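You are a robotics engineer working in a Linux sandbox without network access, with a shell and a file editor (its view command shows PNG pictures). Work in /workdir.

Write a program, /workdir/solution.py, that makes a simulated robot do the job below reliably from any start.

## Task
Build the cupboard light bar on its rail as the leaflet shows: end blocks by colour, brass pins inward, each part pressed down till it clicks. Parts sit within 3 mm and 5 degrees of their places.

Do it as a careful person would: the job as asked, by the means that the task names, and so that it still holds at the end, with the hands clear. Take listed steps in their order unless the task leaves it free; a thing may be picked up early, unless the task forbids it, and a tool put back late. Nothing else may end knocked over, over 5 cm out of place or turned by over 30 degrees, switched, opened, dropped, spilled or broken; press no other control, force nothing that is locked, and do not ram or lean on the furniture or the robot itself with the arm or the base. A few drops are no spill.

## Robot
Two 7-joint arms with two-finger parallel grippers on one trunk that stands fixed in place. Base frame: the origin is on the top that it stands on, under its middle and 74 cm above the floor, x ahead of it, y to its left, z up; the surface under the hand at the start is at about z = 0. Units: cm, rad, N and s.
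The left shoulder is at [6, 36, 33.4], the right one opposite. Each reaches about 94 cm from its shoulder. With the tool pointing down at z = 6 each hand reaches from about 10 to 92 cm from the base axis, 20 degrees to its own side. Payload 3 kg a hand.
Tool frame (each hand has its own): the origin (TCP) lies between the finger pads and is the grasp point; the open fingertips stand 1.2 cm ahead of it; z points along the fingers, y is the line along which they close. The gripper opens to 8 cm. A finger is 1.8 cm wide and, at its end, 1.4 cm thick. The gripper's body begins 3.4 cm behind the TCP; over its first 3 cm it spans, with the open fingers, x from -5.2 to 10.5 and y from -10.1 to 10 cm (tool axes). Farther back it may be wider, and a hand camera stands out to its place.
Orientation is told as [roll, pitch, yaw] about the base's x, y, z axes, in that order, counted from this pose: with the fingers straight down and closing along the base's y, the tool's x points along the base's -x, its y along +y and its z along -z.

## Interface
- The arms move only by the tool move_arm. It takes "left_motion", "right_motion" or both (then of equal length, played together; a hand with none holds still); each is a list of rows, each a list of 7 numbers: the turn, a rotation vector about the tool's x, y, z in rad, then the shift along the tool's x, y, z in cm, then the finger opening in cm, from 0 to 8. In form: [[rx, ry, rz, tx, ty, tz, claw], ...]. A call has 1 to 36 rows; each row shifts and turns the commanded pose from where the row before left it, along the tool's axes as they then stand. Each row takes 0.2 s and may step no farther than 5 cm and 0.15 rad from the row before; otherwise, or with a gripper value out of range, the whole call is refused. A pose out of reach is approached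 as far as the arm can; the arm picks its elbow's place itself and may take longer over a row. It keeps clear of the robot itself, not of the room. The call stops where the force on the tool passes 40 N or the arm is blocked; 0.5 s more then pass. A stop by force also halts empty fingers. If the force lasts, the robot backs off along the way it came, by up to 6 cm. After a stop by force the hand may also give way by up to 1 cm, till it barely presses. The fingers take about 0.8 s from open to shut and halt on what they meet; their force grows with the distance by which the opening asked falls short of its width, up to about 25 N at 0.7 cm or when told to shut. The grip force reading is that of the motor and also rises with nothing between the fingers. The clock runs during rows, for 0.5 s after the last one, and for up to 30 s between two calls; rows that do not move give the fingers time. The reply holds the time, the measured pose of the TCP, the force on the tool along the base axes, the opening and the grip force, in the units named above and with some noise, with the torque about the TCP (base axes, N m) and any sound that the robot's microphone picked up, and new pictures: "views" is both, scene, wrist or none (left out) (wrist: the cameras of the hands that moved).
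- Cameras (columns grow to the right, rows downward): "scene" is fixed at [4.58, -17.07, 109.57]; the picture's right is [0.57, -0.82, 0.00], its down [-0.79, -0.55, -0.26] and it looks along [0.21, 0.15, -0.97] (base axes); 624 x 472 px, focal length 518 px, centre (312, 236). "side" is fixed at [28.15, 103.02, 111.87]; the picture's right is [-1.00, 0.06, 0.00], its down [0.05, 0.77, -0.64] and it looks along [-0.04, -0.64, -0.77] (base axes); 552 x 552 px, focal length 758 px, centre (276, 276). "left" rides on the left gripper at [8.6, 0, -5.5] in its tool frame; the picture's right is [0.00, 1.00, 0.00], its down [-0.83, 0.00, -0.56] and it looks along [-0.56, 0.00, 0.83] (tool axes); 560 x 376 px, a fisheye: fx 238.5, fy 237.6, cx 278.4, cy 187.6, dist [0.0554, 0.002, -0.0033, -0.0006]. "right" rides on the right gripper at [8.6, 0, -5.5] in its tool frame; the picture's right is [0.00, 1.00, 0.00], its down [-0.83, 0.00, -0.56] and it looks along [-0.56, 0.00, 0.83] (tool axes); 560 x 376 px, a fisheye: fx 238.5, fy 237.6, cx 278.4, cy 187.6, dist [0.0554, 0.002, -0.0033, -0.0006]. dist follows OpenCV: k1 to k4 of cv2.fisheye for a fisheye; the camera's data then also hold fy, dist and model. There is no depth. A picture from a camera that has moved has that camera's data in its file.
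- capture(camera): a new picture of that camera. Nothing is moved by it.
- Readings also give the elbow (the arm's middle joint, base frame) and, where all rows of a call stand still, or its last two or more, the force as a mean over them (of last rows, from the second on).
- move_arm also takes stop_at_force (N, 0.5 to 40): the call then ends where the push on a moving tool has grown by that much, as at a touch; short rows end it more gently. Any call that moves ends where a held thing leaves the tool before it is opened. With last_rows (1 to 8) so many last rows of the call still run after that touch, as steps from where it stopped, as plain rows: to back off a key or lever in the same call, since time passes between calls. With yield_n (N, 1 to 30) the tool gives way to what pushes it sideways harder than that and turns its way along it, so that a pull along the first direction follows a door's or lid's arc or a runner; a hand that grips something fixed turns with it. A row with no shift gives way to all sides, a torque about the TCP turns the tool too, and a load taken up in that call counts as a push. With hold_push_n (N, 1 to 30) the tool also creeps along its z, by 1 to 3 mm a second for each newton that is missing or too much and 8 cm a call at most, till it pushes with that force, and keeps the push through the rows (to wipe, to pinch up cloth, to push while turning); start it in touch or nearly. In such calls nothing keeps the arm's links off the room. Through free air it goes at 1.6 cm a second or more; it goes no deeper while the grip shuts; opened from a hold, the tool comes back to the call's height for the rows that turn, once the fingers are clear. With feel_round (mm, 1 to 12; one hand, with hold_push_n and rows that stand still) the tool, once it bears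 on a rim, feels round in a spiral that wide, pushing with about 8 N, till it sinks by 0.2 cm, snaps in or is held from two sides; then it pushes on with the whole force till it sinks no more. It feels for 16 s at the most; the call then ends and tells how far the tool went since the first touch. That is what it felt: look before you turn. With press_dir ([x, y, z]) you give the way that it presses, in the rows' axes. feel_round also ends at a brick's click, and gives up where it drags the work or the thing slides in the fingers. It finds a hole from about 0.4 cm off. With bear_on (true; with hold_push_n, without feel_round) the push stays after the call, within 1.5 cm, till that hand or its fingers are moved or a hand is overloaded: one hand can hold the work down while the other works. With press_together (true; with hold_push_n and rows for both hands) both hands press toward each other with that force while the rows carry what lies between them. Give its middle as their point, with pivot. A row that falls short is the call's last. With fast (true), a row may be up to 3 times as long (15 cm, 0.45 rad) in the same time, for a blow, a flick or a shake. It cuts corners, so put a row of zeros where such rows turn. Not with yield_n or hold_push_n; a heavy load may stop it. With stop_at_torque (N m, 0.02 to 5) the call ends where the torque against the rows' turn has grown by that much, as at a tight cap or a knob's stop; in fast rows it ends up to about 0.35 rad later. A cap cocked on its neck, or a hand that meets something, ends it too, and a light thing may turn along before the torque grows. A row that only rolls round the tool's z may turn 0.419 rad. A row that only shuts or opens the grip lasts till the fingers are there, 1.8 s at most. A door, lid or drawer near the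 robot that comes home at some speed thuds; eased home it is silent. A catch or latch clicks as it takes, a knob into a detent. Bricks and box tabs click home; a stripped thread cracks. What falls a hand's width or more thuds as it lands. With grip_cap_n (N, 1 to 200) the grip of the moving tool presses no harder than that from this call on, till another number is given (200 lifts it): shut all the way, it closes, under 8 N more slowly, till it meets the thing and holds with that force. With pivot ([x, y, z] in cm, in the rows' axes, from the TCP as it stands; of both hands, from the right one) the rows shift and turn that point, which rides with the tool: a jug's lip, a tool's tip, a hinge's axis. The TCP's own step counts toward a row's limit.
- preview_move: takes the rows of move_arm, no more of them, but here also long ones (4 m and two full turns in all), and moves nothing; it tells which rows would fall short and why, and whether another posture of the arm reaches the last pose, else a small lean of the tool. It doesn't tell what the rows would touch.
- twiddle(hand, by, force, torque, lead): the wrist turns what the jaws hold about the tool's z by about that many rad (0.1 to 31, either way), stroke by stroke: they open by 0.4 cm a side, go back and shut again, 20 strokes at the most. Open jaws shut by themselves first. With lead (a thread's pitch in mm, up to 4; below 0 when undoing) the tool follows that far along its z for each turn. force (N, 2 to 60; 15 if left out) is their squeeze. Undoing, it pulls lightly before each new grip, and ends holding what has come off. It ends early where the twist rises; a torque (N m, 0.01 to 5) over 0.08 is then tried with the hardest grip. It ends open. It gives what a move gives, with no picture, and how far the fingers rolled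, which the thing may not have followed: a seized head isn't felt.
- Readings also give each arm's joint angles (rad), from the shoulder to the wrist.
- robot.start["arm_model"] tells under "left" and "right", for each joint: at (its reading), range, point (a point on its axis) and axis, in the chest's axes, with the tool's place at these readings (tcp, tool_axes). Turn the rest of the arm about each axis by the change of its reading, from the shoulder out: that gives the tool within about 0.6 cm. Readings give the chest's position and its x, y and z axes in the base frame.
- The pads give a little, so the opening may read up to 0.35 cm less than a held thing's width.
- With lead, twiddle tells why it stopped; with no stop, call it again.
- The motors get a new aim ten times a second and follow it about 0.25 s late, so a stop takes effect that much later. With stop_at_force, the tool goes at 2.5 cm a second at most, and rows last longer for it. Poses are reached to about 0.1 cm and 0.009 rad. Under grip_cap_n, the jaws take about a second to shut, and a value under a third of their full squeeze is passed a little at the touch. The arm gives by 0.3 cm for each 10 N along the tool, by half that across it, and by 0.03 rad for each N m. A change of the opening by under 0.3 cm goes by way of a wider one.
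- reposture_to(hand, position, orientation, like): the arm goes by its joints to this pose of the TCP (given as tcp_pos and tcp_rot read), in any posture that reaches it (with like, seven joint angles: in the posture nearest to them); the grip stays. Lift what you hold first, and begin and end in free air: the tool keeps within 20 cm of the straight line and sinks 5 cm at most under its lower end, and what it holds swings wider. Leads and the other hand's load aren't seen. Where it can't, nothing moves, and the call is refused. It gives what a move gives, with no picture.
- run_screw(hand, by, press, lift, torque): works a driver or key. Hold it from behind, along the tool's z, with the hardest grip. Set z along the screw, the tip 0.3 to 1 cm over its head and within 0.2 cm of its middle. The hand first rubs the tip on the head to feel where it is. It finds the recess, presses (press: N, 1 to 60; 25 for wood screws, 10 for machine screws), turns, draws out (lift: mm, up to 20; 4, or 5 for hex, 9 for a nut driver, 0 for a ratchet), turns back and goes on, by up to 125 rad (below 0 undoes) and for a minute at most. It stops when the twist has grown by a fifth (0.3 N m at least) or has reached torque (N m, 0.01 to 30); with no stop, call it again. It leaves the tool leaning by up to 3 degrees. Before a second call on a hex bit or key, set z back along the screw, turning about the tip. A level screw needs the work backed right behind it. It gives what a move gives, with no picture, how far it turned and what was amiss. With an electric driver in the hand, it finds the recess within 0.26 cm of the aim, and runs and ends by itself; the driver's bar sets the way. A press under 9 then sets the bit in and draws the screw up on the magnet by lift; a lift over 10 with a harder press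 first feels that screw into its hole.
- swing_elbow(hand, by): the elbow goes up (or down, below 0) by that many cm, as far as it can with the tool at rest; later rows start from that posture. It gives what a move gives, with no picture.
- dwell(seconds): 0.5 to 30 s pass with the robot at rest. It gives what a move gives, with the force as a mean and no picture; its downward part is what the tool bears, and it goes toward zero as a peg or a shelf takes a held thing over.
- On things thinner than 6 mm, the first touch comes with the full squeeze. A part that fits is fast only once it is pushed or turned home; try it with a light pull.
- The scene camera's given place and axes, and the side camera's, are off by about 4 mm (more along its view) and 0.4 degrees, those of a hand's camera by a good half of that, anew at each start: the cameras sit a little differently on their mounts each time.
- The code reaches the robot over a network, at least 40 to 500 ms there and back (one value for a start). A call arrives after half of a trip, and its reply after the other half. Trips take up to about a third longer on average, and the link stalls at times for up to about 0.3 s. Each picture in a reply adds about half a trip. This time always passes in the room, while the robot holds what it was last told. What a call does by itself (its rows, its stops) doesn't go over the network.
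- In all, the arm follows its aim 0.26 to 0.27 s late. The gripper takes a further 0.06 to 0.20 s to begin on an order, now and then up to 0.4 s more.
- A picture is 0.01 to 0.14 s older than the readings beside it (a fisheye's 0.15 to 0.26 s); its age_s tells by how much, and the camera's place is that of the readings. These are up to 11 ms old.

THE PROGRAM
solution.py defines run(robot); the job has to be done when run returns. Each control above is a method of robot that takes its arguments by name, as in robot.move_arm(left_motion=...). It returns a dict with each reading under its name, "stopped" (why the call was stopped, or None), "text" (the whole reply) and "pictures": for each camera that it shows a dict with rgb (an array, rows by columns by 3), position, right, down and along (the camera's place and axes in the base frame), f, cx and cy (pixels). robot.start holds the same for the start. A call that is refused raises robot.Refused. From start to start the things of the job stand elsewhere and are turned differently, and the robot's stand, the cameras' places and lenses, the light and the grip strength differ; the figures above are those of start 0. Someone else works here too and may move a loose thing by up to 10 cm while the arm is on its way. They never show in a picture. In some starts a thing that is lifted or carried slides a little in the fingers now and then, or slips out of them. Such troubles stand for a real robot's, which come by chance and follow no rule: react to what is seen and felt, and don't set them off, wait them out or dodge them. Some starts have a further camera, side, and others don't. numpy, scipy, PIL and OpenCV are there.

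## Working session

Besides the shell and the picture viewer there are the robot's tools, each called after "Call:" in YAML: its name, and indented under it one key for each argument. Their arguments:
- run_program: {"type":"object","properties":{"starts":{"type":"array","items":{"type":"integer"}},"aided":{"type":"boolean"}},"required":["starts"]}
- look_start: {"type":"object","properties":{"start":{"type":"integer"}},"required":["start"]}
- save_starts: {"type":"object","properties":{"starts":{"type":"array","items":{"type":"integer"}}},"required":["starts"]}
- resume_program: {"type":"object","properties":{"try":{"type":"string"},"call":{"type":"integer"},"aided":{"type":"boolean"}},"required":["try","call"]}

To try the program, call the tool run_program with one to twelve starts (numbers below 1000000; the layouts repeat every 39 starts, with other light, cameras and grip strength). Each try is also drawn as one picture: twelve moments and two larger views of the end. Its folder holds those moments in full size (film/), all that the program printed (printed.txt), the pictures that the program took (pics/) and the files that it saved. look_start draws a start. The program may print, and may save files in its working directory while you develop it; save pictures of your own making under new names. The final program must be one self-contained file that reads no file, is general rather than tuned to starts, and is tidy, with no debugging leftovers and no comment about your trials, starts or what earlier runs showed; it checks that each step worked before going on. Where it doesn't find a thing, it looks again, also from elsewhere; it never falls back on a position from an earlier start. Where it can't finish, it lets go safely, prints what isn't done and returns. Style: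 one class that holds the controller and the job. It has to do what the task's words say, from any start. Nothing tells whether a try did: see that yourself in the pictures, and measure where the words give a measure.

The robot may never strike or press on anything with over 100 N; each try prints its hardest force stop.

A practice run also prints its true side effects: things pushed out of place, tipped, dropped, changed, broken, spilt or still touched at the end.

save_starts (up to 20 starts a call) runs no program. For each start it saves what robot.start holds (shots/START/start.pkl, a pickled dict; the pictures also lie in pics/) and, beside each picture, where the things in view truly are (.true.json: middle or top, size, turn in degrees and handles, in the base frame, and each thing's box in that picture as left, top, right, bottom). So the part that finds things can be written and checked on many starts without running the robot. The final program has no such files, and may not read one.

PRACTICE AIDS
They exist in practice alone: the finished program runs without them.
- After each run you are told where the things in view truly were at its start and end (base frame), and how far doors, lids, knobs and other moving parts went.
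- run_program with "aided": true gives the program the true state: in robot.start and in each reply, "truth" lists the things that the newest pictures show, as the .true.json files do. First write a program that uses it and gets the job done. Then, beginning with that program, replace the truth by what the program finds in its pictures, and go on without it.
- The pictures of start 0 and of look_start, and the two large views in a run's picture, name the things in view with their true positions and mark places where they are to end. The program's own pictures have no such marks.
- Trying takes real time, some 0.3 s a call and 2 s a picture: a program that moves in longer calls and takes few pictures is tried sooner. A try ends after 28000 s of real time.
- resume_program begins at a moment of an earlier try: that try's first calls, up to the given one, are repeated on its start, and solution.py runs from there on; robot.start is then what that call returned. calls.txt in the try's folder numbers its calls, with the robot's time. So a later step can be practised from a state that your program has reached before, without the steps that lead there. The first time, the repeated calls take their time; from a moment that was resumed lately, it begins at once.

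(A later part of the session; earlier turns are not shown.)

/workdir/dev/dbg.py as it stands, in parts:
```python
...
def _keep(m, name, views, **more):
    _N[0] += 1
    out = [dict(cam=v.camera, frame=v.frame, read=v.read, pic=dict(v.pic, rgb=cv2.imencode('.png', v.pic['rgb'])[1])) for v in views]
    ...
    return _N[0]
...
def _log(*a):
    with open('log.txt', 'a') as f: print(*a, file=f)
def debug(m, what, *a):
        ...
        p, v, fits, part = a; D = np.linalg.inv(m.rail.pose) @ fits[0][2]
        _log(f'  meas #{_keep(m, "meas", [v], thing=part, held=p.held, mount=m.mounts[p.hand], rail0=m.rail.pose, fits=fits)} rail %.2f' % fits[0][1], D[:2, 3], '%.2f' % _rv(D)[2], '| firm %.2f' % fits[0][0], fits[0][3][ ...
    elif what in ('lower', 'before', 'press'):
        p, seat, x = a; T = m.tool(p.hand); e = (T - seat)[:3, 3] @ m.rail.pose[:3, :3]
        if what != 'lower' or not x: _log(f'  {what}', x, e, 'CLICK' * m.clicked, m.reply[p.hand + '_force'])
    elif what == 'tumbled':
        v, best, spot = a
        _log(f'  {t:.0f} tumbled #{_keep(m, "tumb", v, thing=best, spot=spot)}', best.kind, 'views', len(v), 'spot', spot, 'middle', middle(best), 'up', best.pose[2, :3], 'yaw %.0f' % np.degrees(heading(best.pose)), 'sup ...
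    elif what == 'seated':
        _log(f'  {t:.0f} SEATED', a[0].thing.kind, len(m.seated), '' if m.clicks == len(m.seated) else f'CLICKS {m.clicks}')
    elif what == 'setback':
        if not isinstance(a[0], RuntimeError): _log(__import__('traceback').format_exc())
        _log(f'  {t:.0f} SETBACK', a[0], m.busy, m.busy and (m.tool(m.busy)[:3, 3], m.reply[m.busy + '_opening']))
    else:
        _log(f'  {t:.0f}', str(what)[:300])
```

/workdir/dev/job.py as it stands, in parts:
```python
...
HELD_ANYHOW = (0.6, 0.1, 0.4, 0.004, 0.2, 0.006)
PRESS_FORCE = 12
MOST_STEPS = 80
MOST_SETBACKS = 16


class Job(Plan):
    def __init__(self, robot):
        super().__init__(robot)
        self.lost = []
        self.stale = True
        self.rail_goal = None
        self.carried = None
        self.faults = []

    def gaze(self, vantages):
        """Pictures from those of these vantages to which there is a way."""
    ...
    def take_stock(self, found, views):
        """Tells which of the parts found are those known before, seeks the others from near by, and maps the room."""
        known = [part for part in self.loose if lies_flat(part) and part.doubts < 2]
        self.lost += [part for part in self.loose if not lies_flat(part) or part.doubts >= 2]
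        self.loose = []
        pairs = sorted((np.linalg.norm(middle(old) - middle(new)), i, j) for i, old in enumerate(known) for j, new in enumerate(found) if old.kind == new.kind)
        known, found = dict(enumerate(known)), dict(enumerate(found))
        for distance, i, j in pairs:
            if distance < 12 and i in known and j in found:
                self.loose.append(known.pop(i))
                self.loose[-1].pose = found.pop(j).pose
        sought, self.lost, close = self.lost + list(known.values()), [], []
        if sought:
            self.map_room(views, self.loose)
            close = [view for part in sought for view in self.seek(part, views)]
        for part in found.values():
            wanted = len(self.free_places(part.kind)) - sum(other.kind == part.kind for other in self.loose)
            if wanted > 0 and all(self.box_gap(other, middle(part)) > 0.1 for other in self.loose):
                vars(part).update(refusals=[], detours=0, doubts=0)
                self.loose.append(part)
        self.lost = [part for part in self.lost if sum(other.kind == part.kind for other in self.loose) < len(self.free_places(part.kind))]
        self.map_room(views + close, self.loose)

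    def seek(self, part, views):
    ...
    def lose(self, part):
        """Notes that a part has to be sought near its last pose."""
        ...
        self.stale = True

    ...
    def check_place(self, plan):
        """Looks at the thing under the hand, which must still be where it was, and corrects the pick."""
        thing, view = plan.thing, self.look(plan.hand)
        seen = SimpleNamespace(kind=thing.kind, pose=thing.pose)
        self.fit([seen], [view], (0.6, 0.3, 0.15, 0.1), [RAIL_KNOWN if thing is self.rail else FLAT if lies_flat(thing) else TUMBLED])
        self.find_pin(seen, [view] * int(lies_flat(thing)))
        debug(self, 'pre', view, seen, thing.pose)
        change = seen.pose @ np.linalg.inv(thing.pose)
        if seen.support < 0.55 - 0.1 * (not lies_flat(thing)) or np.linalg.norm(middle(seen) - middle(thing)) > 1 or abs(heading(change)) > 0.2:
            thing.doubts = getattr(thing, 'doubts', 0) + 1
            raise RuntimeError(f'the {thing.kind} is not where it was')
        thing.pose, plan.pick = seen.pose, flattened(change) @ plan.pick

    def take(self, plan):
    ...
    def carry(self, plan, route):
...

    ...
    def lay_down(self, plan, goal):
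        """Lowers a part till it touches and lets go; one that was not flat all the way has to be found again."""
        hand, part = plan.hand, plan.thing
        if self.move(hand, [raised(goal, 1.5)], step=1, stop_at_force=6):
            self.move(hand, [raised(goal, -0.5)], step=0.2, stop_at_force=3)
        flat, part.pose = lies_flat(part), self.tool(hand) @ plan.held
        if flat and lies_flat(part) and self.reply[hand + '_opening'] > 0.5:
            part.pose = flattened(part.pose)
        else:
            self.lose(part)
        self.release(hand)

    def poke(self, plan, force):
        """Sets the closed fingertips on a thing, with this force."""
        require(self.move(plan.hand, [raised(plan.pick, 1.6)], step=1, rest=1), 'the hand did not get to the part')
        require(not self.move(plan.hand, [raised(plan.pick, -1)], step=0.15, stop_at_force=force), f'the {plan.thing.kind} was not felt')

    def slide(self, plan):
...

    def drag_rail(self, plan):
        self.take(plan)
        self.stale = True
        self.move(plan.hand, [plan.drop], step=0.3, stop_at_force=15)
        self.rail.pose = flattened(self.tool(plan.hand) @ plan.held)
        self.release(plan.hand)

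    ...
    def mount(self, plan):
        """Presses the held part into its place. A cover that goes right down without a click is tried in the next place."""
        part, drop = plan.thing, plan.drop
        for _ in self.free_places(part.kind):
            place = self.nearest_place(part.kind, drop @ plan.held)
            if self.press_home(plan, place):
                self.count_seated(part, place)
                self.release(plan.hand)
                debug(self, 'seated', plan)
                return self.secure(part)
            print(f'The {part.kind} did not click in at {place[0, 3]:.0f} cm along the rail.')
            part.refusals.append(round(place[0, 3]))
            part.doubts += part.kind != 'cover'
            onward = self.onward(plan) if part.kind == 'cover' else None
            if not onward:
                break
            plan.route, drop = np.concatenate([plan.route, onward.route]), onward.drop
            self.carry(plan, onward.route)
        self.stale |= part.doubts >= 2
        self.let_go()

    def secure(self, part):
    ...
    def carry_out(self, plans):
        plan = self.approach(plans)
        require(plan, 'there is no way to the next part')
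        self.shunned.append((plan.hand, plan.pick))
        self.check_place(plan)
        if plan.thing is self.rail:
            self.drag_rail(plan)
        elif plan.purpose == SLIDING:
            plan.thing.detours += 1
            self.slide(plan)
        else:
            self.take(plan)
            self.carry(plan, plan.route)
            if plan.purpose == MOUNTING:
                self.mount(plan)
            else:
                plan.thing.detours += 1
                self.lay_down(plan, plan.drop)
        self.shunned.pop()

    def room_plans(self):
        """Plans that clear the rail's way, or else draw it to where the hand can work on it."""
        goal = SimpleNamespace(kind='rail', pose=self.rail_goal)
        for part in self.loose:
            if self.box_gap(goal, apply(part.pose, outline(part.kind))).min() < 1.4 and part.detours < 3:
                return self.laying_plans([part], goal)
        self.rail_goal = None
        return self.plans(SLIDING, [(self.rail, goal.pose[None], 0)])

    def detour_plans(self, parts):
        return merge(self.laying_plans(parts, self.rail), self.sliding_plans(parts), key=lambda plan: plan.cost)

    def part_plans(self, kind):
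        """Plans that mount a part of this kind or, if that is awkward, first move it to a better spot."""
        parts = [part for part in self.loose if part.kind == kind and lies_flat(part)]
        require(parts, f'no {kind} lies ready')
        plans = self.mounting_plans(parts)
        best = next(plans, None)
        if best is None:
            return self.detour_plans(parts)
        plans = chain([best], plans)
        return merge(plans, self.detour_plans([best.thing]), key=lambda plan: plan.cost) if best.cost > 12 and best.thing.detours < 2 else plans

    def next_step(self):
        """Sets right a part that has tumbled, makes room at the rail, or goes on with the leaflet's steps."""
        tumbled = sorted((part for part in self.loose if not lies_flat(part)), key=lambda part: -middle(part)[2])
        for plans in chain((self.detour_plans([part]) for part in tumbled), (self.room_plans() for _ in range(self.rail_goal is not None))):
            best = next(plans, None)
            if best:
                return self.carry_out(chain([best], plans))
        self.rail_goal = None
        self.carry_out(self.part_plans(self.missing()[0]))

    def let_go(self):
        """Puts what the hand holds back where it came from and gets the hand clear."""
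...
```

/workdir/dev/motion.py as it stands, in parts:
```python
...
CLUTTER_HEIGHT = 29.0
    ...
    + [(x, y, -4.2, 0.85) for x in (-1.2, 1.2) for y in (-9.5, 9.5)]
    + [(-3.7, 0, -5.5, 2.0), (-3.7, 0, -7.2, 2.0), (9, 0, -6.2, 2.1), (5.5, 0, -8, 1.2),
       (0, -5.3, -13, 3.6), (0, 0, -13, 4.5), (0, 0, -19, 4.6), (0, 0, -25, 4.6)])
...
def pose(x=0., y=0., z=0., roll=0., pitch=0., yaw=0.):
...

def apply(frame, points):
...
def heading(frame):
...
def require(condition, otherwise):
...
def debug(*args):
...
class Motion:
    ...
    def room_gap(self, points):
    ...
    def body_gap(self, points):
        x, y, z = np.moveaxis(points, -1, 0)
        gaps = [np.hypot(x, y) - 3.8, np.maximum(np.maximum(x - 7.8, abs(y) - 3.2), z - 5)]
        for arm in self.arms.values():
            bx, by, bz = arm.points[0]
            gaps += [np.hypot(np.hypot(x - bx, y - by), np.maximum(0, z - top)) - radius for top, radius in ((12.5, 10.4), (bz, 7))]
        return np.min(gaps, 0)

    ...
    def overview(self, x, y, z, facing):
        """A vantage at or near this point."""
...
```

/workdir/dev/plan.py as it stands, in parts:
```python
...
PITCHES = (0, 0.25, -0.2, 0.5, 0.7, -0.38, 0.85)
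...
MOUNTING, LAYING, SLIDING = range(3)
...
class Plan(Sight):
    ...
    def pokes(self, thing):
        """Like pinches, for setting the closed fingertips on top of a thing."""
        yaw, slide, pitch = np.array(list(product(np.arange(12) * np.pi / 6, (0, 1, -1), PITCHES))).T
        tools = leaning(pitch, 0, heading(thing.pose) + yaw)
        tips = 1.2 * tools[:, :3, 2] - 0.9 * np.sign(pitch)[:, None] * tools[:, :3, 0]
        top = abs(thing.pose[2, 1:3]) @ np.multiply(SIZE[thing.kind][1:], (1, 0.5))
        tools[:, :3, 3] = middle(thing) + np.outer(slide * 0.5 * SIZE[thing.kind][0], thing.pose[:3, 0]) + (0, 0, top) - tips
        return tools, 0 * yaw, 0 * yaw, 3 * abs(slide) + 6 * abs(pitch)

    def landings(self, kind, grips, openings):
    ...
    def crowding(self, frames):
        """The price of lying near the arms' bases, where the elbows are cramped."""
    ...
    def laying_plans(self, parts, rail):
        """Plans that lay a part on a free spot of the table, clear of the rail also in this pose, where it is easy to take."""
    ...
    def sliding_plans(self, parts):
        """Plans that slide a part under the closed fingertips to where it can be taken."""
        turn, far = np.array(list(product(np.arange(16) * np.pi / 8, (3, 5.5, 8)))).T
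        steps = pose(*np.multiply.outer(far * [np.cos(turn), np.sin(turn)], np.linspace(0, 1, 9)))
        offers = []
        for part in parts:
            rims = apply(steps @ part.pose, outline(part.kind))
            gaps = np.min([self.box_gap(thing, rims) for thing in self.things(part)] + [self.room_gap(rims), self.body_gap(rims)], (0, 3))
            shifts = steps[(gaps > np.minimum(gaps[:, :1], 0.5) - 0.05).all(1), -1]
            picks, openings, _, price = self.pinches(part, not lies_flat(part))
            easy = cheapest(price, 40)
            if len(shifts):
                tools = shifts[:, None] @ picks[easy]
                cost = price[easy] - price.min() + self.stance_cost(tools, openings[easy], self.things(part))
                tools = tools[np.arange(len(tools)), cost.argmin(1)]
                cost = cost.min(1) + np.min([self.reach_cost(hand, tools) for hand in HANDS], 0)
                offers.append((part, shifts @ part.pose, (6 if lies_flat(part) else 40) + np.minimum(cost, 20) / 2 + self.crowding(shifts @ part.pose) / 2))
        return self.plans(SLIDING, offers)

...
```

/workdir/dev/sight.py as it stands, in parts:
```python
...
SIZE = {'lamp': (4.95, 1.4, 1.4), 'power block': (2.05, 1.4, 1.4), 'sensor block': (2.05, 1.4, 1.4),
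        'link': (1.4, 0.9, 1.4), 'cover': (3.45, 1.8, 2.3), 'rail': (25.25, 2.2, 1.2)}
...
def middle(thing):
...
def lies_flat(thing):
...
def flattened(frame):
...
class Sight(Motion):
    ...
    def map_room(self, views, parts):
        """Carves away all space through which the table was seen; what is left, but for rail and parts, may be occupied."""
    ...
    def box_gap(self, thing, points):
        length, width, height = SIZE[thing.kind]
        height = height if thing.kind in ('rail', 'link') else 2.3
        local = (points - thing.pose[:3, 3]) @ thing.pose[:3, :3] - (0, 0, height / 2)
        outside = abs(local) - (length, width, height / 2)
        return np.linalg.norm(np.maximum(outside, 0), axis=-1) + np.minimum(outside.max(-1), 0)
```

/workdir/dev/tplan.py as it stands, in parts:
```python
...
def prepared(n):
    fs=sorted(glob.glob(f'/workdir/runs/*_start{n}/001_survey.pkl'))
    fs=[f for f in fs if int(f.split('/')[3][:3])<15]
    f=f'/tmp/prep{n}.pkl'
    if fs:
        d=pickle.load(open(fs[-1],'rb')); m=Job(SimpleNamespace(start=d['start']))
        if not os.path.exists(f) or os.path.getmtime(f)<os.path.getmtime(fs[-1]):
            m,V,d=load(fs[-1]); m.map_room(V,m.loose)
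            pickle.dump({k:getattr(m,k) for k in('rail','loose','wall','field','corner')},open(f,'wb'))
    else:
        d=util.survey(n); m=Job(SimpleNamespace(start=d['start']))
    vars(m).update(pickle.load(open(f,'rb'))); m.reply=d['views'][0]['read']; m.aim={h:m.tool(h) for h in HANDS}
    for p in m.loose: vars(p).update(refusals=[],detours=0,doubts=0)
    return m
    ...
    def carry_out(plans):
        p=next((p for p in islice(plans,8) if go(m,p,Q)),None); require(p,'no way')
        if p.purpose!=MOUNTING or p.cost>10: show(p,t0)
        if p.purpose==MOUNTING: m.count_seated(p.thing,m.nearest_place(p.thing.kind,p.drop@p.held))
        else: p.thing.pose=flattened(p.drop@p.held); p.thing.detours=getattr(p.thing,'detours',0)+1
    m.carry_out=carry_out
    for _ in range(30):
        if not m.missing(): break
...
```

```bash
cd /workdir/dev; python - <<'E'
def sub(f,*pairs):
    s=open(f).read()
    for a,b in pairs:
        assert s.count(a)==1,(f,a,s.count(a)); s=s.replace(a,b)
    open(f,'w').write(s)
open('sub.py','w').write('''def sub(f,*pairs):
    s=open(f).read()
    for a,b in pairs:
        assert s.count(a)==1,(f,a,s.count(a)); s=s.replace(a,b)
    open(f,'w').write(s)
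''')
sub('motion.py',("(-3.7, 0, -5.5, 2.0), (-3.7, 0, -7.2, 2.0), (9, 0, -6.2, 2.1), (5.5, 0, -8, 1.2),","(-3.7, 0, -5.5, 1.8), (-3.7, 0, -7.2, 1.8), (9.1, -0.7, -6.6, 1.6), (9.1, 0.7, -6.6, 1.6), (5.5, 0, -8, 1.2),"),
 ("(12.5, 10.4)","(12.5, 10.1)"))
sub('plan.py',("""        yaw, slide, pitch = np.array(list(product(np.arange(12) * np.pi / 6, (0, 1, -1), PITCHES))).T
""","""        length, width, height = SIZE[thing.kind]
        across = (0, 1, -1) if lies_flat(thing) else (0,)
        yaw, along, across, pitch = np.array(list(product(np.arange(24) * np.pi / 12, (0, 1, -1), across, PITCHES + STEEP))).T
"""),
("""        top = abs(thing.pose[2, 1:3]) @ np.multiply(SIZE[thing.kind][1:], (1, 0.5))
        tools[:, :3, 3] = middle(thing) + np.outer(slide * 0.5 * SIZE[thing.kind][0], thing.pose[:3, 0]) + (0, 0, top) - tips
        return tools, 0 * yaw, 0 * yaw, 3 * abs(slide) + 6 * abs(pitch)
""","""        spots = apply(thing.pose, np.c_[along * length / 2, across * (width - 0.48 * height), 0 * yaw + height / 2])
        tools[:, :3, 3] = spots + (0, 0, abs(thing.pose[2, 1:3]) @ (width, height / 2)) - tips
        return tools, 0 * yaw, 0 * yaw, 3 * abs(along) + 3 * abs(across) + 6 * abs(pitch)
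"""),
("ROLLS = ","STEEP = (0.93, 1.0, -0.55, -0.68)\nROLLS = "),
("""                offers.append((part, shifts @ part.pose, (6 if lies_flat(part) else 40) + np.minimum(cost, 20) / 2 + self.crowding(shifts @ part.pose) / 2))
""","""                goals = shifts @ part.pose
                cost = np.minimum(cost, 24) / 2 + self.crowding(goals) / 2 + (10 if lies_flat(part) else 40)
                offers.append((part, goals, cost + sum(15 * (np.linalg.norm((goals - old)[:, :2, 3], axis=1) < 2.5) for old in part.detours)))
"""))
sub('job.py',("refusals=[], detours=0, doubts=0","refusals=[], detours=[], doubts=0"),
("""        self.lost = []
""","""        self.lost = []
        self.views = []
        self.extra_views = []
        self.inspected = []
"""),
("""            self.map_room(views, self.loose)
            close""","""            self.map_room(views + self.extra_views, self.loose)
            close"""),
("""        self.map_room(views + close, self.loose)
""","""        self.views = views + close
        self.map_room(self.views + self.extra_views, self.loose)

    def look_round(self, spots):
        \"\"\"What was not seen counts as solid, so more views round a cramped spot may show more room; tells whether it took any.\"\"\"
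        for x, y in spots:
            if self.room_gap(np.array([(x, y, 9.)]))[0] < 12 and all(np.hypot(x - a, y - b) > 8 for a, b in self.inspected):
                self.inspected.append((x, y))
                self.extra_views += self.gaze(self.overview(x - 11 * np.cos(facing), y - 11 * np.sin(facing), CLUTTER_HEIGHT + 6, facing)
                                              for facing in np.arange(6) * np.pi / 3)
                self.map_room(self.views + self.extra_views, self.loose)
                debug(self, 'round', x, y)
                return True
        return False
"""),
("""        if seen.support < 0.55 - 0.1 * (not lies_flat(thing)) or np.linalg.norm(middle(seen) - middle(thing)) > 1 or abs(heading(change)) > 0.2:
            thing.doubts = getattr(thing, 'doubts', 0) + 1
            raise RuntimeError(f'the {thing.kind} is not where it was')
""","""        still = np.linalg.norm(middle(seen) - middle(thing)) < 1 and abs(heading(change)) < 0.2
        require(still and seen.support > (0.55 if lies_flat(thing) else 0.45), f'the {thing.kind} is not where it was')
"""),
("""        self.lose(part)
        self.poke(plan, 3)
""","""        self.stale = True
        self.poke(plan, 3)
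"""),
("""            part.doubts += part.kind != 'cover'
""",""),
("""        self.stale |= part.doubts >= 2
        self.let_go()
""","""        require(part.kind == 'cover', f'the {part.kind} did not click in')
        self.let_go()
"""),
("""        self.check_place(plan)
        if plan.thing is self.rail:
            self.drag_rail(plan)
        elif plan.purpose == SLIDING:
            plan.thing.detours += 1
            self.slide(plan)
        else:
            self.take(plan)
            self.carry(plan, plan.route)
            if plan.purpose == MOUNTING:
                self.mount(plan)
            else:
                plan.thing.detours += 1
                self.lay_down(plan, plan.drop)
        self.shunned.pop()
""","""        if plan.thing is self.rail:
            self.drag_rail(plan)
        else:
            plan.thing.doubts += 1
            self.check_place(plan)
            if plan.purpose != MOUNTING:
                plan.thing.detours.append(plan.thing.pose)
            {MOUNTING: self.mount, LAYING: self.lay, SLIDING: self.slide}[plan.purpose](plan)
            plan.thing.doubts = 0
        self.shunned.pop()
"""),
("""    def drag_rail(self, plan):
        self.take(plan)
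""","""    def drag_rail(self, plan):
        self.check_place(plan)
        self.take(plan)
"""),
("""    def poke(self, plan, force):""","""    def lay(self, plan):
        self.take(plan)
        self.carry(plan, plan.route)
        self.lay_down(plan, plan.drop)

    def poke(self, plan, force):"""),
('''        """Presses the held part into its place. A cover that goes right down without a click is tried in the next place."""
        part, drop = plan.thing, plan.drop
''','''        """Brings a part to its place and presses it in. A cover that goes right down without a click is tried in the next place."""
        part, drop = plan.thing, plan.drop
        self.take(plan)
        self.carry(plan, plan.route)
'''),
("part.detours < 3","len(part.detours) < 3"),
("""        if best is None:
            return self.detour_plans(parts)
        plans = chain([best], plans)
        return merge(plans, self.detour_plans([best.thing]), key=lambda plan: plan.cost) if best.cost > 12 and best.thing.detours < 2 else plans
""","""        if best and best.cost < AWKWARD:
            return chain([best], plans)
        if self.look_round([best.pick[:2, 3], best.drop[:2, 3]] if best else [part.pose[:2, 3] for part in parts]):
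            return self.part_plans(kind)
        if best is None:
            return self.detour_plans(parts)
        return merge([best], plans, self.detour_plans([best.thing]) if len(best.thing.detours) < 2 else [], key=lambda plan: plan.cost)
"""),
("""        return merge(self.laying_plans(parts, self.rail), self.sliding_plans(parts), key=lambda plan: plan.cost)
""","""        parts = [part for part in parts if len(part.detours) < MOST_DETOURS]
        return merge(*(self.laying_plans(parts, self.rail), self.sliding_plans(parts)) if parts else (), key=lambda plan: plan.cost)
"""),
("""        for plans in chain((self.detour""","""        self.look_round(part.pose[:2, 3] for part in tumbled)
        for plans in chain((self.detour"""),
("PRESS_FORCE = 12\n","PRESS_FORCE = 12\nAWKWARD = 12\nMOST_DETOURS = 10\n"))
sub('dbg.py',("    elif what == 'seated':","""    elif what == 'round':
        _log(f'  {t:.0f} looked round #{_keep(m, "round", m.views + m.extra_views)}', np.array(a), len(m.extra_views))
    elif what == 'seated':"""))
sub('tplan.py',("detours=0,doubts=0","detours=[],doubts=0"),("else: p.thing.pose=flattened(p.drop@p.held); p.thing.detours=getattr(p.thing,'detours',0)+1","else: getattr(p.thing,'detours',[]).append(p.thing.pose); p.thing.pose=flattened(p.drop@p.held)"),("    m.carry_out=carry_out\n","    m.carry_out=carry_out; m.look_round=lambda s:False\n"))
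E
python build.py; (timeout 550 python tplan.py 1 5 8 16 > /tmp/p1.txt 2>&1 &  timeout 550 python tplan.py 10 14 23 > /tmp/p2.txt 2>&1; wait); cat /tmp/p1.txt /tmp/p2.txt | cut -c1-170
```

```text
1601 lines
1 15 rail cost [0.]
   SLIDE link [21. 34.] -> [26. 29.]  right cost 31.7 grip [ 0.8 -0.1  2.9] [0.7 0. ] [0.7 0. ] q [1.3 0.8 0.  1.7 1.1 0.6 1.2] 3.1s
   MOUNT link [26. 29.] -> [ 29. -19.]  right cost 11.4 grip [-0.4  0.   2.1] [0.5 0. ] [ 0.5 -0. ] q [1.  0.8 0.2 1.5 0.4 1.  1. ] 1.7s
   LAY cover [44.  4.] -> [36. -9.]  right cost 3.4 grip [ 0.  -0.   2.2] [0. 0.] [-0.  0.] q [ 0.8  0.4  0.   2.2 -0.   0.5  0.8] 5.8s
  45 s []
5 15 rail cost [0.]
   LAY sensor block [ 19. -22.] -> [ 36. -15.]  left cost 10.8 grip [-0. -0.  2.] [-0.2  0. ] [-0.2  0. ] q [ 1.1  0.5  0.2  2.1  0.2  0.5 -1.4] 12.2s
   SLIDE link [36. 40.] -> [43. 37.]  left cost 15.8 grip [0.2 0.2 2.9] [0.5 0. ] [0.5 0. ] q [ 0.2  0.  -0.2  2.9 -0.9  0.6 -0.5] 8.0s
   SLIDE link [11. 25.] -> [17. 19.]  left cost 29.2 grip [ 0.  -0.4  2.8] [0.93 0.  ] [0.93 0.  ] q [ 1.1  0.1 -0.   2.9 -0.   1.1 -0. ] 4.5s
   LAY link [17. 19.] -> [36. 23.]  right cost 8.0 grip [0.  0.  1.8] [0. 0.] [0. 0.] q [ 1.4  0.5 -0.   2.2 -0.   0.5 -0.6] 7.8s
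   MOUNT cover [43. 10.] -> [29. 10.]  left cost 11.6 grip [-1.  -0.   2.5] [0.5 0. ] [ 0.5 -0. ] q [ 1.   0.3 -0.2  2.4 -0.6  0.7 -0.7] 1.7s
   LAY cover [46. -1.] -> [36. -7.]  left cost 4.1 grip [ 0.  -0.   2.2] [0. 0.] [-0.  0.] q [ 0.7  0.4  0.   2.3 -0.   0.5  0.6] 7.2s
   LAY cover [56. 33.] -> [36. 19.]  left cost 8.5 grip [0.  0.  2.4] [-0.2  0. ] [-0.2  0. ] q [ 0.2  0.4 -0.2  2.4  0.6  0.5 -2.1] 5.3s
  82 s []
8 15 rail cost [0.]
   SLIDE lamp [ 9. 21.] -> [14. 15.]  right cost 16.4 grip [-0.   0.4  2.8] [-0.38  0.  ] [-0.38  0.  ] q [ 0.7  0.6  0.7  2.3 -0.4  0.2 -0.7] 7.6s
   MOUNT sensor block [ 36. -24.] -> [ 28. -17.]  left cost 10.2 grip [0.6 0.  1.8] [0. 0.] [-0. -0.] q [ 1.5  0.8 -0.4  1.7  0.4  0.8  1.6] 1.6s
   LAY link [48.  6.] -> [36. 14.]  left cost 7.5 grip [-0.  -0.   1.8] [0. 0.] [-0.  0.] q [ 0.5  0.4  0.1  2.3 -0.1  0.4  0.3] 6.2s
   SLIDE link [21. 33.] -> [21. 25.]  right cost 21.0 grip [ 0.2 -0.3  2.9] [0.85 0.  ] [0.85 0.  ] q [1.2 0.7 0.2 1.8 1.5 0.5 0.9] 2.6s
   MOUNT cover [55. 40.] -> [28. 21.]  left cost 11.4 grip [ 1.  -0.   2.4] [0.25 0.  ] [0.25 0.  ] q [ 0.7  0.5 -0.7  2.3  0.3  0.7 -0.7] 1.2s
  46 s []
16 15 rail cost [3.55]
   SLIDE rail [20.  5.] -> [22.  2.]  right cost 1.2 grip [-0.  -0.   1.4] [0. 0.] [-0.  0.] q [ 1.2  0.2 -0.   2.6  0.   0.3 -0.3] 1.9s
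   LAY lamp [37. 41.] -> [ 30. -12.]  left cost 12.2 grip [-3.  -0.   1.8] [0. 0.] [0. 0.] q [ 1.6  0.5 -1.3  2.9  1.2  0.5  0.7] 5.0s
   LAY power block [47. 22.] -> [ 30. -14.]  left cost 4.8 grip [-0.  -0.   1.8] [0. 0.] [-0.  0.] q [ 0.3  0.2 -0.   2.6 -0.   0.3  0.4] 4.1s
   LAY link [ 42. -25.] -> [ 28. -10.]  left cost 8.8 grip [ 0. -0.  2.] [-0.2 -0. ] [-0.2  0. ] q [ 1.   0.7  0.1  1.7  0.1  0.5 -0.6] 4.9s
   SLIDE link [17. 34.] -> [21. 30.]  right cost 41.8 grip [ 1.  -0.3  2.8] [0.93 0.  ] [0.93 0.  ] q [1.2 0.8 0.1 1.7 1.4 0.7 0.9] 2.5s
   MOUNT link [21. 30.] -> [23. 12.]  right cost 15.9 grip [-0.  0.  2.] [-0.2  0. ] [-0.2  0. ] q [ 0.8  0.9  0.6  1.6 -0.3  0.8 -1.6] 4.7s
   SLIDE link [60. 34.] -> [57. 34.]  left cost 47.0 grip [-0.7 -0.1  2.9] [-0.55  0.  ] [-0.55  0.  ] q [-0.   0.4  0.1  2.3  1.6  0.3 -2.2] 1.6s
   LAY link [57. 34.] -> [ 28. -12.]  left cost 19.4 grip [0.  0.5 2. ] [-0.2  0. ] [-0.2  0. ] q [ 0.4  0.4 -0.3  2.4  0.8  0.2 -1.1] 4.2s
   LAY cover [ 53. -19.] -> [30.  4.]  right cost 8.9 grip [-0.   0.   2.4] [-0.2  0. ] [-0.2  0. ] q [-0.5  0.5  0.7  2.4 -0.3  0.3 -1. ] 5.0s
  55 s []
10 15 rail cost [0.22]
   SLIDE lamp [17. 45.] -> [19. 42.]  right cost 54.0 grip [-2.8  0.6  2.9] [0.85 0.  ] [0.85 0.  ] q [1.1 1.2 0.4 1.  0.6 1.  1.3] 3.4s
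   LAY lamp [19. 42.] -> [38. 27.]  right cost 21.6 grip [-3.   0.   2.1] [0.7 0. ] [0.7 0. ] q [1.  1.  0.4 1.3 0.6 0.7 1.4] 5.4s
   LAY link [18. 20.] -> [36. 25.]  right cost 5.9 grip [-0.  -0.   1.8] [0. 0.] [0. 0.] q [ 1.4  0.5 -0.   2.1  0.   0.5 -0.7] 9.2s
   LAY link [12. 24.] -> [38. 37.]  right cost 20.1 grip [-0.  -0.5  2. ] [-0.38  0.  ] [-0.38  0.  ] q [ 1.   0.6  0.4  2.1  0.4  0.4 -1.6] 5.3s
   MOUNT cover [55. 39.] -> [28. 34.]  left cost 10.1 grip [ 1.  -0.   2.4] [-0.2  0. ] [-0.2 -0. ] q [ 0.3  0.4 -0.4  2.4  0.7  0.5 -2.1] 1.7s
   LAY cover [46.  0.] -> [36. 19.]  right cost 5.4 grip [ 0.  -0.   2.2] [0. 0.] [-0.  0.] q [ 0.7  0.4 -0.   2.2  0.   0.5  0.3] 6.3s
  64 s []
14 15 rail cost [0.]
   SLIDE lamp [18. 35.] -> [18. 27.]  left cost 37.9 grip [ 2.7 -0.4  2.8] [0.93 0.  ] [0.93 0.  ] q [-0.2  0.1  0.   2.9  0.   1.1  0. ] 4.4s
   SLIDE lamp [18. 27.] -> [21. 20.]  right cost 17.4 grip [0.3 0.3 2.8] [-0.38  0.  ] [-0.38  0.  ] q [ 1.1  0.6  0.3  2.   0.4  0.2 -1. ] 5.8s
   LAY link [ 17. -12.] -> [36. 24.]  left cost 10.1 grip [0.  0.  1.8] [0. 0.] [0. 0.] q [-0.   1.3  1.3  2.3 -1.5  1.2 -2. ] 17.6s
  CANNOT no way link [array([20.9, 47.5])]
  55 s ['link', 'cover', 'cover', 'cover', 'cover']
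23 15 rail cost [9.27]
   LAY lamp [27. 10.] -> [ 16. -10.]  left cost 8.1 grip [ 0.  -0.   1.8] [0. 0.] [0. 0.] q [ 0.9  0.1  0.   2.9 -0.   0.2 -0.8] 2.9s
   LAY cover [28. 26.] -> [32. 16.]  right cost 3.3 grip [0.  0.  2.2] [0. 0.] [0. 0.] q [ 1.3  0.7 -0.1  1.8  0.1  0.7  0.8] 2.7s
   LAY link [30. 36.] -> [28.  8.]  right cost 5.3 grip [0.  0.  1.8] [0. 0.] [0. 0.] q [ 1.1  1.   0.2  1.2 -0.2  0.9 -0.3] 2.1s
   LAY link [26. 43.] -> [36. 42.]  right cost 12.9 grip [-0. -0.  2.] [0.25 0.  ] [0.25 0.  ] q [ 1.1  1.1  0.4  1.1 -0.5  0.8 -2.9] 7.5s
   SLIDE rail [20. 20.] -> [24. 20.]  right cost 1.5 grip [ 0.  -0.   1.4] [0. 0.] [-0. -0.] q [ 1.3  0.5 -0.   2.1  0.   0.5 -0.2] 0.8s
   SLIDE lamp [46. 40.] -> [39. 37.]  left cost 17.7 grip [ 0.1 -0.1  2.9] [-0.55  0.  ] [-0.55  0.  ] q [-0.1  0.2 -0.   2.7  1.5  0.5 -2.5] 5.4s
   MOUNT lamp [39. 37.] -> [25. 25.]  right cost 10.2 grip [-1.5 -0.   2. ] [-0.2  0. ] [-0.2  0. ] q [ 1.2  1.1 -0.1  1.  -0.1  0.9  1.2] 1.5s
   SLIDE lamp [27. 53.] -> [33. 53.]  left cost 32.7 grip [-0.2  0.4  2.8] [ 0.93 -0.  ] [0.93 0.  ] q [-0.4  0.1  0.2  2.9 -1.4  1.  -0.2] 2.3s
   SLIDE lamp [33. 53.] -> [41. 53.]  left cost 28.8 grip [-0.  -0.1  2.9] [-0.55  0.  ] [-0.55  0.  ] q [ 1.2  0.7 -1.   2.8  2.1  0.1 -0.4] 2.8s
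   MOUNT lamp [41. 53.] -> [28. 35.]  left cost 33.5 grip [-1.5  0.   2.1] [0.5 0. ] [0.5 0. ] q [ 1.   0.9 -1.2  2.4  0.7  1.1 -1.1] 0.6s
   LAY sensor block [ 35. -15.] -> [26. -4.]  right cost 6.8 grip [ 0. -0.  2.] [0.25 0.  ] [0.25 0.  ] q [ 0.8  0.1 -0.1  2.7 -0.3  0.5 -0.4] 4.0s
   MOUNT link [42. 48.] -> [29. 39.]  left cost 11.4 grip [-0.  -0.   2.1] [0.5 0. ] [ 0.5 -0. ] q [ 1.1  0.6 -0.8  2.7  1.7 -0.1 -3.4] 8.8s
   NO WAY left [-1.43  0.64  1.02  2.52  2.84 -0.56 -2.  ] [ 0.27  0.1  -0.17  2.84  1.81 -0.   -1.7 ]
   NO WAY left [-1.43  0.64  1.02  2.52  2.84 -0.56 -2.  ] [-1.79  0.36  1.16  2.86 -1.94  0.18 -1.91]
   NO WAY left [-1.43  0.64  1.02  2.52  2.84 -0.56 -2.  ] [ 0.52  0.03 -0.7   2.86 -0.05  0.5  -0.14]
   NO WAY left [-1.43  0.64  1.02  2.52  2.84 -0.56 -2.  ] [-1.79  0.56  1.39  2.77 -0.97  0.81  0.51]
   NO WAY left [-1.43  0.64  1.02  2.52  2.84 -0.56 -2.  ] [-1.78  0.57  1.38  2.76 -0.97  0.81  0.51]
   NO WAY left [-1.43  0.64  1.02  2.52  2.84 -0.56 -2.  ] [-1.88  0.46  1.36  2.87 -1.25  0.48  0.66]
   NO WAY left [-1.43  0.64  1.02  2.52  2.84 -0.56 -2.  ] [-1.78  0.35  1.15  2.86 -1.94  0.17 -1.9 ]
   NO WAY left [-1.43  0.64  1.02  2.52  2.84 -0.56 -2.  ] [-1.81  0.55  1.4   2.79 -0.97  0.8   0.5 ]
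  CANNOT no way link [array([  7.5, -11.4]), array([36., 42.])]
  57 s ['link', 'link', 'cover', 'cover', 'cover', 'cover']
```

Call:
run_program:
  starts: [14,16,5,8]

```text
start 14: the program ran to its end; ended at 1067 s after 558 calls; force stops 0; side effects: none; picture: runs/032_start14/film.png
truly, at the start (base frame, cm): light rail middle [29.3, 18.5, 0.6], turned -89.0 degrees; lamp module middle [18.0, 35.1, 1.1], turned 70.0 degrees; lamp module middle [38.9, 22.8, 1.1], turned -89.0 degrees; lamp module middle [17.6, 17.9, 1.1], turned -60.0 degrees; lamp module middle [36.5, 2.3, 1.1], turned -88.0 degrees; power block middle [36.8, 44.4, 1.1], turned -120.0 degrees; sensor block middle [40.4, -8.9, 1.1], turned 17.0 degrees; link piece middle [20.9, 47.5, 0.7], turned 3.0 degrees; link piece middle [51.5, 41.5, 0.7], turned -6.0 degrees; link piece middle [18.2, 9.2, 0.7], turned -81.0 degrees; link piece middle [16.6, -12.0, 0.7], turned -149.0 degrees; link piece middle [48.5, 46.1, 0.7], turned -120.0 degrees; opal cover middle [38.3, 32.8, 1.2], turned 168.0 degrees; opal cover middle [42.3, 44.7, 1.2], turned 90.0 degrees; opal cover middle [41.3, 11.0, 1.2], turned 179.0 degrees; opal cover middle [44.8, 1.8, 1.2], turned -117.0 degrees
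truly, at the end (base frame, cm): light rail middle [29.3, 18.2, 0.6], turned -89.0 degrees; lamp module middle [29.1, 33.2, 1.6], turned 91.0 degrees; lamp module middle [29.2, 23.2, 1.6], turned -89.0 degrees; lamp module middle [29.4, 13.2, 1.6], turned -89.0 degrees; lamp module middle [29.5, 3.2, 1.6], turned -89.0 degrees; power block middle [29.0, 40.3, 1.6], turned -89.0 degrees; sensor block middle [29.6, -3.9, 1.6], turned -90.0 degrees; link piece middle [20.9, 47.5, 0.7], turned 3.0 degrees; link piece middle [29.5, -1.8, 2.6], turned -89.0 degrees; link piece middle [29.4, 8.2, 2.6], turned -90.0 degrees; link piece middle [29.2, 28.2, 2.6], turned 91.0 degrees; link piece middle [29.3, 18.2, 2.6], turned -89.0 degrees; opal cover middle [38.3, 32.8, 1.2], turned 168.0 degrees; opal cover middle [42.3, 44.7, 1.2], turned 90.0 degrees; opal cover middle [41.3, 11.0, 1.2], turned 179.0 degrees; opal cover middle [44.8, 1.8, 1.2], turned -117.0 degrees
Setback: there is no way to the next part.
Setback: there is no way to the next part.
Setback: there is no way to the next part.
Setback: there is no way to the next part.
Not done: a link is not mounted; a cover is not mounted; a cover is not mounted; a cover is not mounted; a cover is not mounted.

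start 16: the program ran to its end; ended at 1318 s after 691 calls; force stops 0; side effects: none; picture: runs/032_start16/film.png
truly, at the start (base frame, cm): light rail middle [20.5, 5.0, 0.6], turned 88.0 degrees; lamp module middle [37.3, 40.7, 1.1], turned 91.0 degrees; lamp module middle [43.8, 31.6, 1.1], turned 98.0 degrees; lamp module middle [30.4, 12.2, 1.1], turned -104.0 degrees; lamp module middle [34.3, -13.7, 1.1], turned -92.0 degrees; power block middle [47.2, 21.5, 1.1], turned 90.0 degrees; sensor block middle [42.3, -11.8, 1.1], turned -22.0 degrees; link piece middle [59.8, 34.3, 0.7], turned -116.0 degrees; link piece middle [17.4, 34.0, 0.7], turned 178.0 degrees; link piece middle [41.6, -18.0, 0.7], turned -11.0 degrees; link piece middle [41.6, -24.7, 0.7], turned 3.0 degrees; link piece middle [31.1, 36.4, 0.7], turned 168.0 degrees; opal cover middle [31.3, 23.9, 1.2], turned -105.0 degrees; opal cover middle [41.6, 10.9, 1.2], turned 36.0 degrees; opal cover middle [40.3, 1.8, 1.2], turned 15.0 degrees; opal cover middle [52.8, -18.8, 1.2], turned 174.0 degrees
truly, at the end (base frame, cm): light rail middle [22.5, 2.3, 0.6], turned 88.0 degrees; lamp module middle [21.9, -12.7, 1.6], turned -92.0 degrees; lamp module middle [22.3, -2.7, 1.6], turned 88.0 degrees; lamp module middle [23.1, 17.3, 1.6], turned -93.0 degrees; lamp module middle [22.7, 7.3, 1.6], turned 88.0 degrees; power block middle [21.6, -19.8, 1.6], turned 88.0 degrees; sensor block middle [23.4, 24.4, 1.6], turned 88.0 degrees; link piece middle [22.9, 12.3, 2.6], turned -93.0 degrees; link piece middle [17.4, 34.0, 0.7], turned 178.0 degrees; link piece middle [22.5, 2.3, 2.6], turned -92.0 degrees; link piece middle [22.1, -7.7, 2.6], turned 87.0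 degrees; link piece middle [23.3, 22.3, 2.6], turned 87.0 degrees; opal cover middle [31.3, 23.9, 1.2], turned -105.0 degrees; opal cover middle [41.6, 10.9, 1.2], turned 36.0 degrees; opal cover middle [40.3, 1.8, 1.2], turned 15.0 degrees; opal cover middle [52.8, -18.8, 1.2], turned 174.0 degrees
Setback: the lamp is not where it was.
Setback: there is no way to the next part.
Setback: there is no way to the next part.
Setback: there is no way to the next part.
Setback: there is no way to the next part.
Not done: a link is not mounted; a cover is not mounted; a cover is not mounted; a cover is not mounted; a cover is not mounted.

start 5: the program ran to its end; ended at 2325 s after 1076 calls; force stops 0; side effects: none; picture: runs/032_start5/film.png
truly, at the start (base frame, cm): light rail middle [28.5, 5.5, 0.6], turned -90.0 degrees; lamp module middle [39.2, 22.0, 1.1], turned 16.0 degrees; lamp module middle [36.2, 7.3, 1.1], turned -87.0 degrees; lamp module middle [16.7, 4.4, 1.1], turned -170.0 degrees; lamp module middle [34.6, -11.4, 1.1], turned -82.0 degrees; power block middle [41.9, 34.8, 1.1], turned -55.0 degrees; sensor block middle [19.0, -21.8, 1.1], turned 125.0 degrees; link piece middle [36.0, 40.4, 0.7], turned 61.0 degrees; link piece middle [11.3, 25.1, 0.7], turned -157.0 degrees; link piece middle [56.1, -24.6, 0.7], turned -142.0 degrees; link piece middle [37.6, -22.2, 0.7], turned -64.0 degrees; link piece middle [17.2, 12.1, 0.7], turned 152.0 degrees; opal cover middle [56.0, 33.1, 1.2], turned -2.0 degrees; opal cover middle [43.4, 10.5, 1.2], turned -112.0 degrees; opal cover middle [45.6, -0.4, 1.2], turned -97.0 degrees; opal cover middle [44.0, -9.4, 1.2], turned 11.0 degrees
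truly, at the end (base frame, cm): light rail middle [28.5, 5.3, 0.6], turned -90.0 degrees; lamp module middle [28.6, 20.3, 1.6], turned 90.0 degrees; lamp module middle [28.5, 0.3, 1.6], turned -90.0 degrees; lamp module middle [28.6, 10.3, 1.6], turned 90.0 degrees; lamp module middle [28.5, -9.7, 1.6], turned -90.0 degrees; power block middle [28.6, 27.4, 1.6], turned -90.0 degrees; sensor block middle [28.5, -16.8, 1.6], turned -90.0 degrees; link piece middle [28.6, 25.3, 2.6], turned 90.0 degrees; link piece middle [28.6, 15.3, 2.6], turned -90.0 degrees; link piece middle [28.5, -4.7, 2.6], turned -90.0 degrees; link piece middle [28.5, -14.7, 2.6], turned -90.0 degrees; link piece middle [28.5, 5.3, 2.6], turned 90.0 degrees; opal cover middle [28.6, 20.3, 1.7], turned 90.0 degrees; opal cover middle [28.6, 10.3, 1.7], turned -90.0 degrees; opal cover middle [28.5, 0.3, 1.7], turned -90.0 degrees; opal cover middle [28.5, -9.7, 1.7], turned 90.0 degrees
Setback: the lamp is not in the hand.
Setback: the link is not where it was.
Setback: the link is not where it was.
Setback: the link is not where it was.
The cover did not click in at 5 cm along the rail.
The cover did not click in at -5 cm along the rail.
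The cover did not click in at -15 cm along the rail.
The cover did not click in at 15 cm along the rail.
The cover did not click in at 5 cm along the rail.
The cover did not click in at -5 cm along the rail.
The cover did not click in at -15 cm along the rail.
The light bar is built.

start 8: the program ran to its end; ended at 1408 s after 751 calls; force stops 0; side effects: none; picture: runs/032_start8/film.png
truly, at the start (base frame, cm): light rail middle [28.5, 5.5, 0.6], turned -90.0 degrees; lamp module middle [8.6, 20.6, 1.1], turned 41.0 degrees; lamp module middle [42.7, 13.9, 1.1], turned 169.0 degrees; lamp module middle [37.8, 2.9, 1.1], turned -110.0 degrees; lamp module middle [19.8, 1.9, 1.1], turned -75.0 degrees; power block middle [43.3, 28.9, 1.1], turned -99.0 degrees; sensor block middle [35.7, -23.9, 1.1], turned 40.0 degrees; link piece middle [48.4, 6.3, 0.7], turned 72.0 degrees; link piece middle [21.4, 33.0, 0.7], turned -180.0 degrees; link piece middle [16.2, -8.8, 0.7], turned 56.0 degrees; link piece middle [40.4, -15.5, 0.7], turned 69.0 degrees; link piece middle [18.3, 10.3, 0.7], turned 19.0 degrees; opal cover middle [55.5, 40.1, 1.2], turned 150.0 degrees; opal cover middle [41.5, 37.1, 1.2], turned -125.0 degrees; opal cover middle [51.3, -21.0, 1.2], turned 162.0 degrees; opal cover middle [46.5, -7.7, 1.2], turned -111.0 degrees
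truly, at the end (base frame, cm): light rail middle [28.1, 5.3, 0.6], turned -89.0 degrees; lamp module middle [27.9, 20.3, 1.6], turned 91.0 degrees; lamp module middle [28.0, 10.3, 1.6], turned -89.0 degrees; lamp module middle [28.2, -9.7, 1.6], turned -89.0 degrees; lamp module middle [28.1, 0.3, 1.6], turned -89.0 degrees; power block middle [27.8, 27.4, 1.6], turned -89.0 degrees; sensor block middle [28.3, -16.8, 1.6], turned -89.0 degrees; link piece middle [27.9, 15.3, 2.6], turned 91.0 degrees; link piece middle [27.8, 25.3, 2.6], turned 90.0 degrees; link piece middle [28.2, -4.7, 2.6], turned 91.0 degrees; link piece middle [28.3, -14.7, 2.6], turned 90.0 degrees; link piece middle [28.1, 5.3, 2.6], turned 91.0 degrees; opal cover middle [27.9, 20.3, 1.7], turned -89.0 degrees; opal cover middle [28.0, 10.3, 1.7], turned 91.0 degrees; opal cover middle [28.1, 0.3, 1.7], turned 91.0 degrees; opal cover middle [28.2, -9.7, 1.7], turned -89.0 degrees
Setback: the link is not where it was.
Setback: the link is not where it was.
Setback: the link is not in the hand.
The cover did not click in at 5 cm along the rail.
The cover did not click in at 15 cm along the rail.
The cover did not click in at 15 cm along the rail.
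The light bar is built.
```

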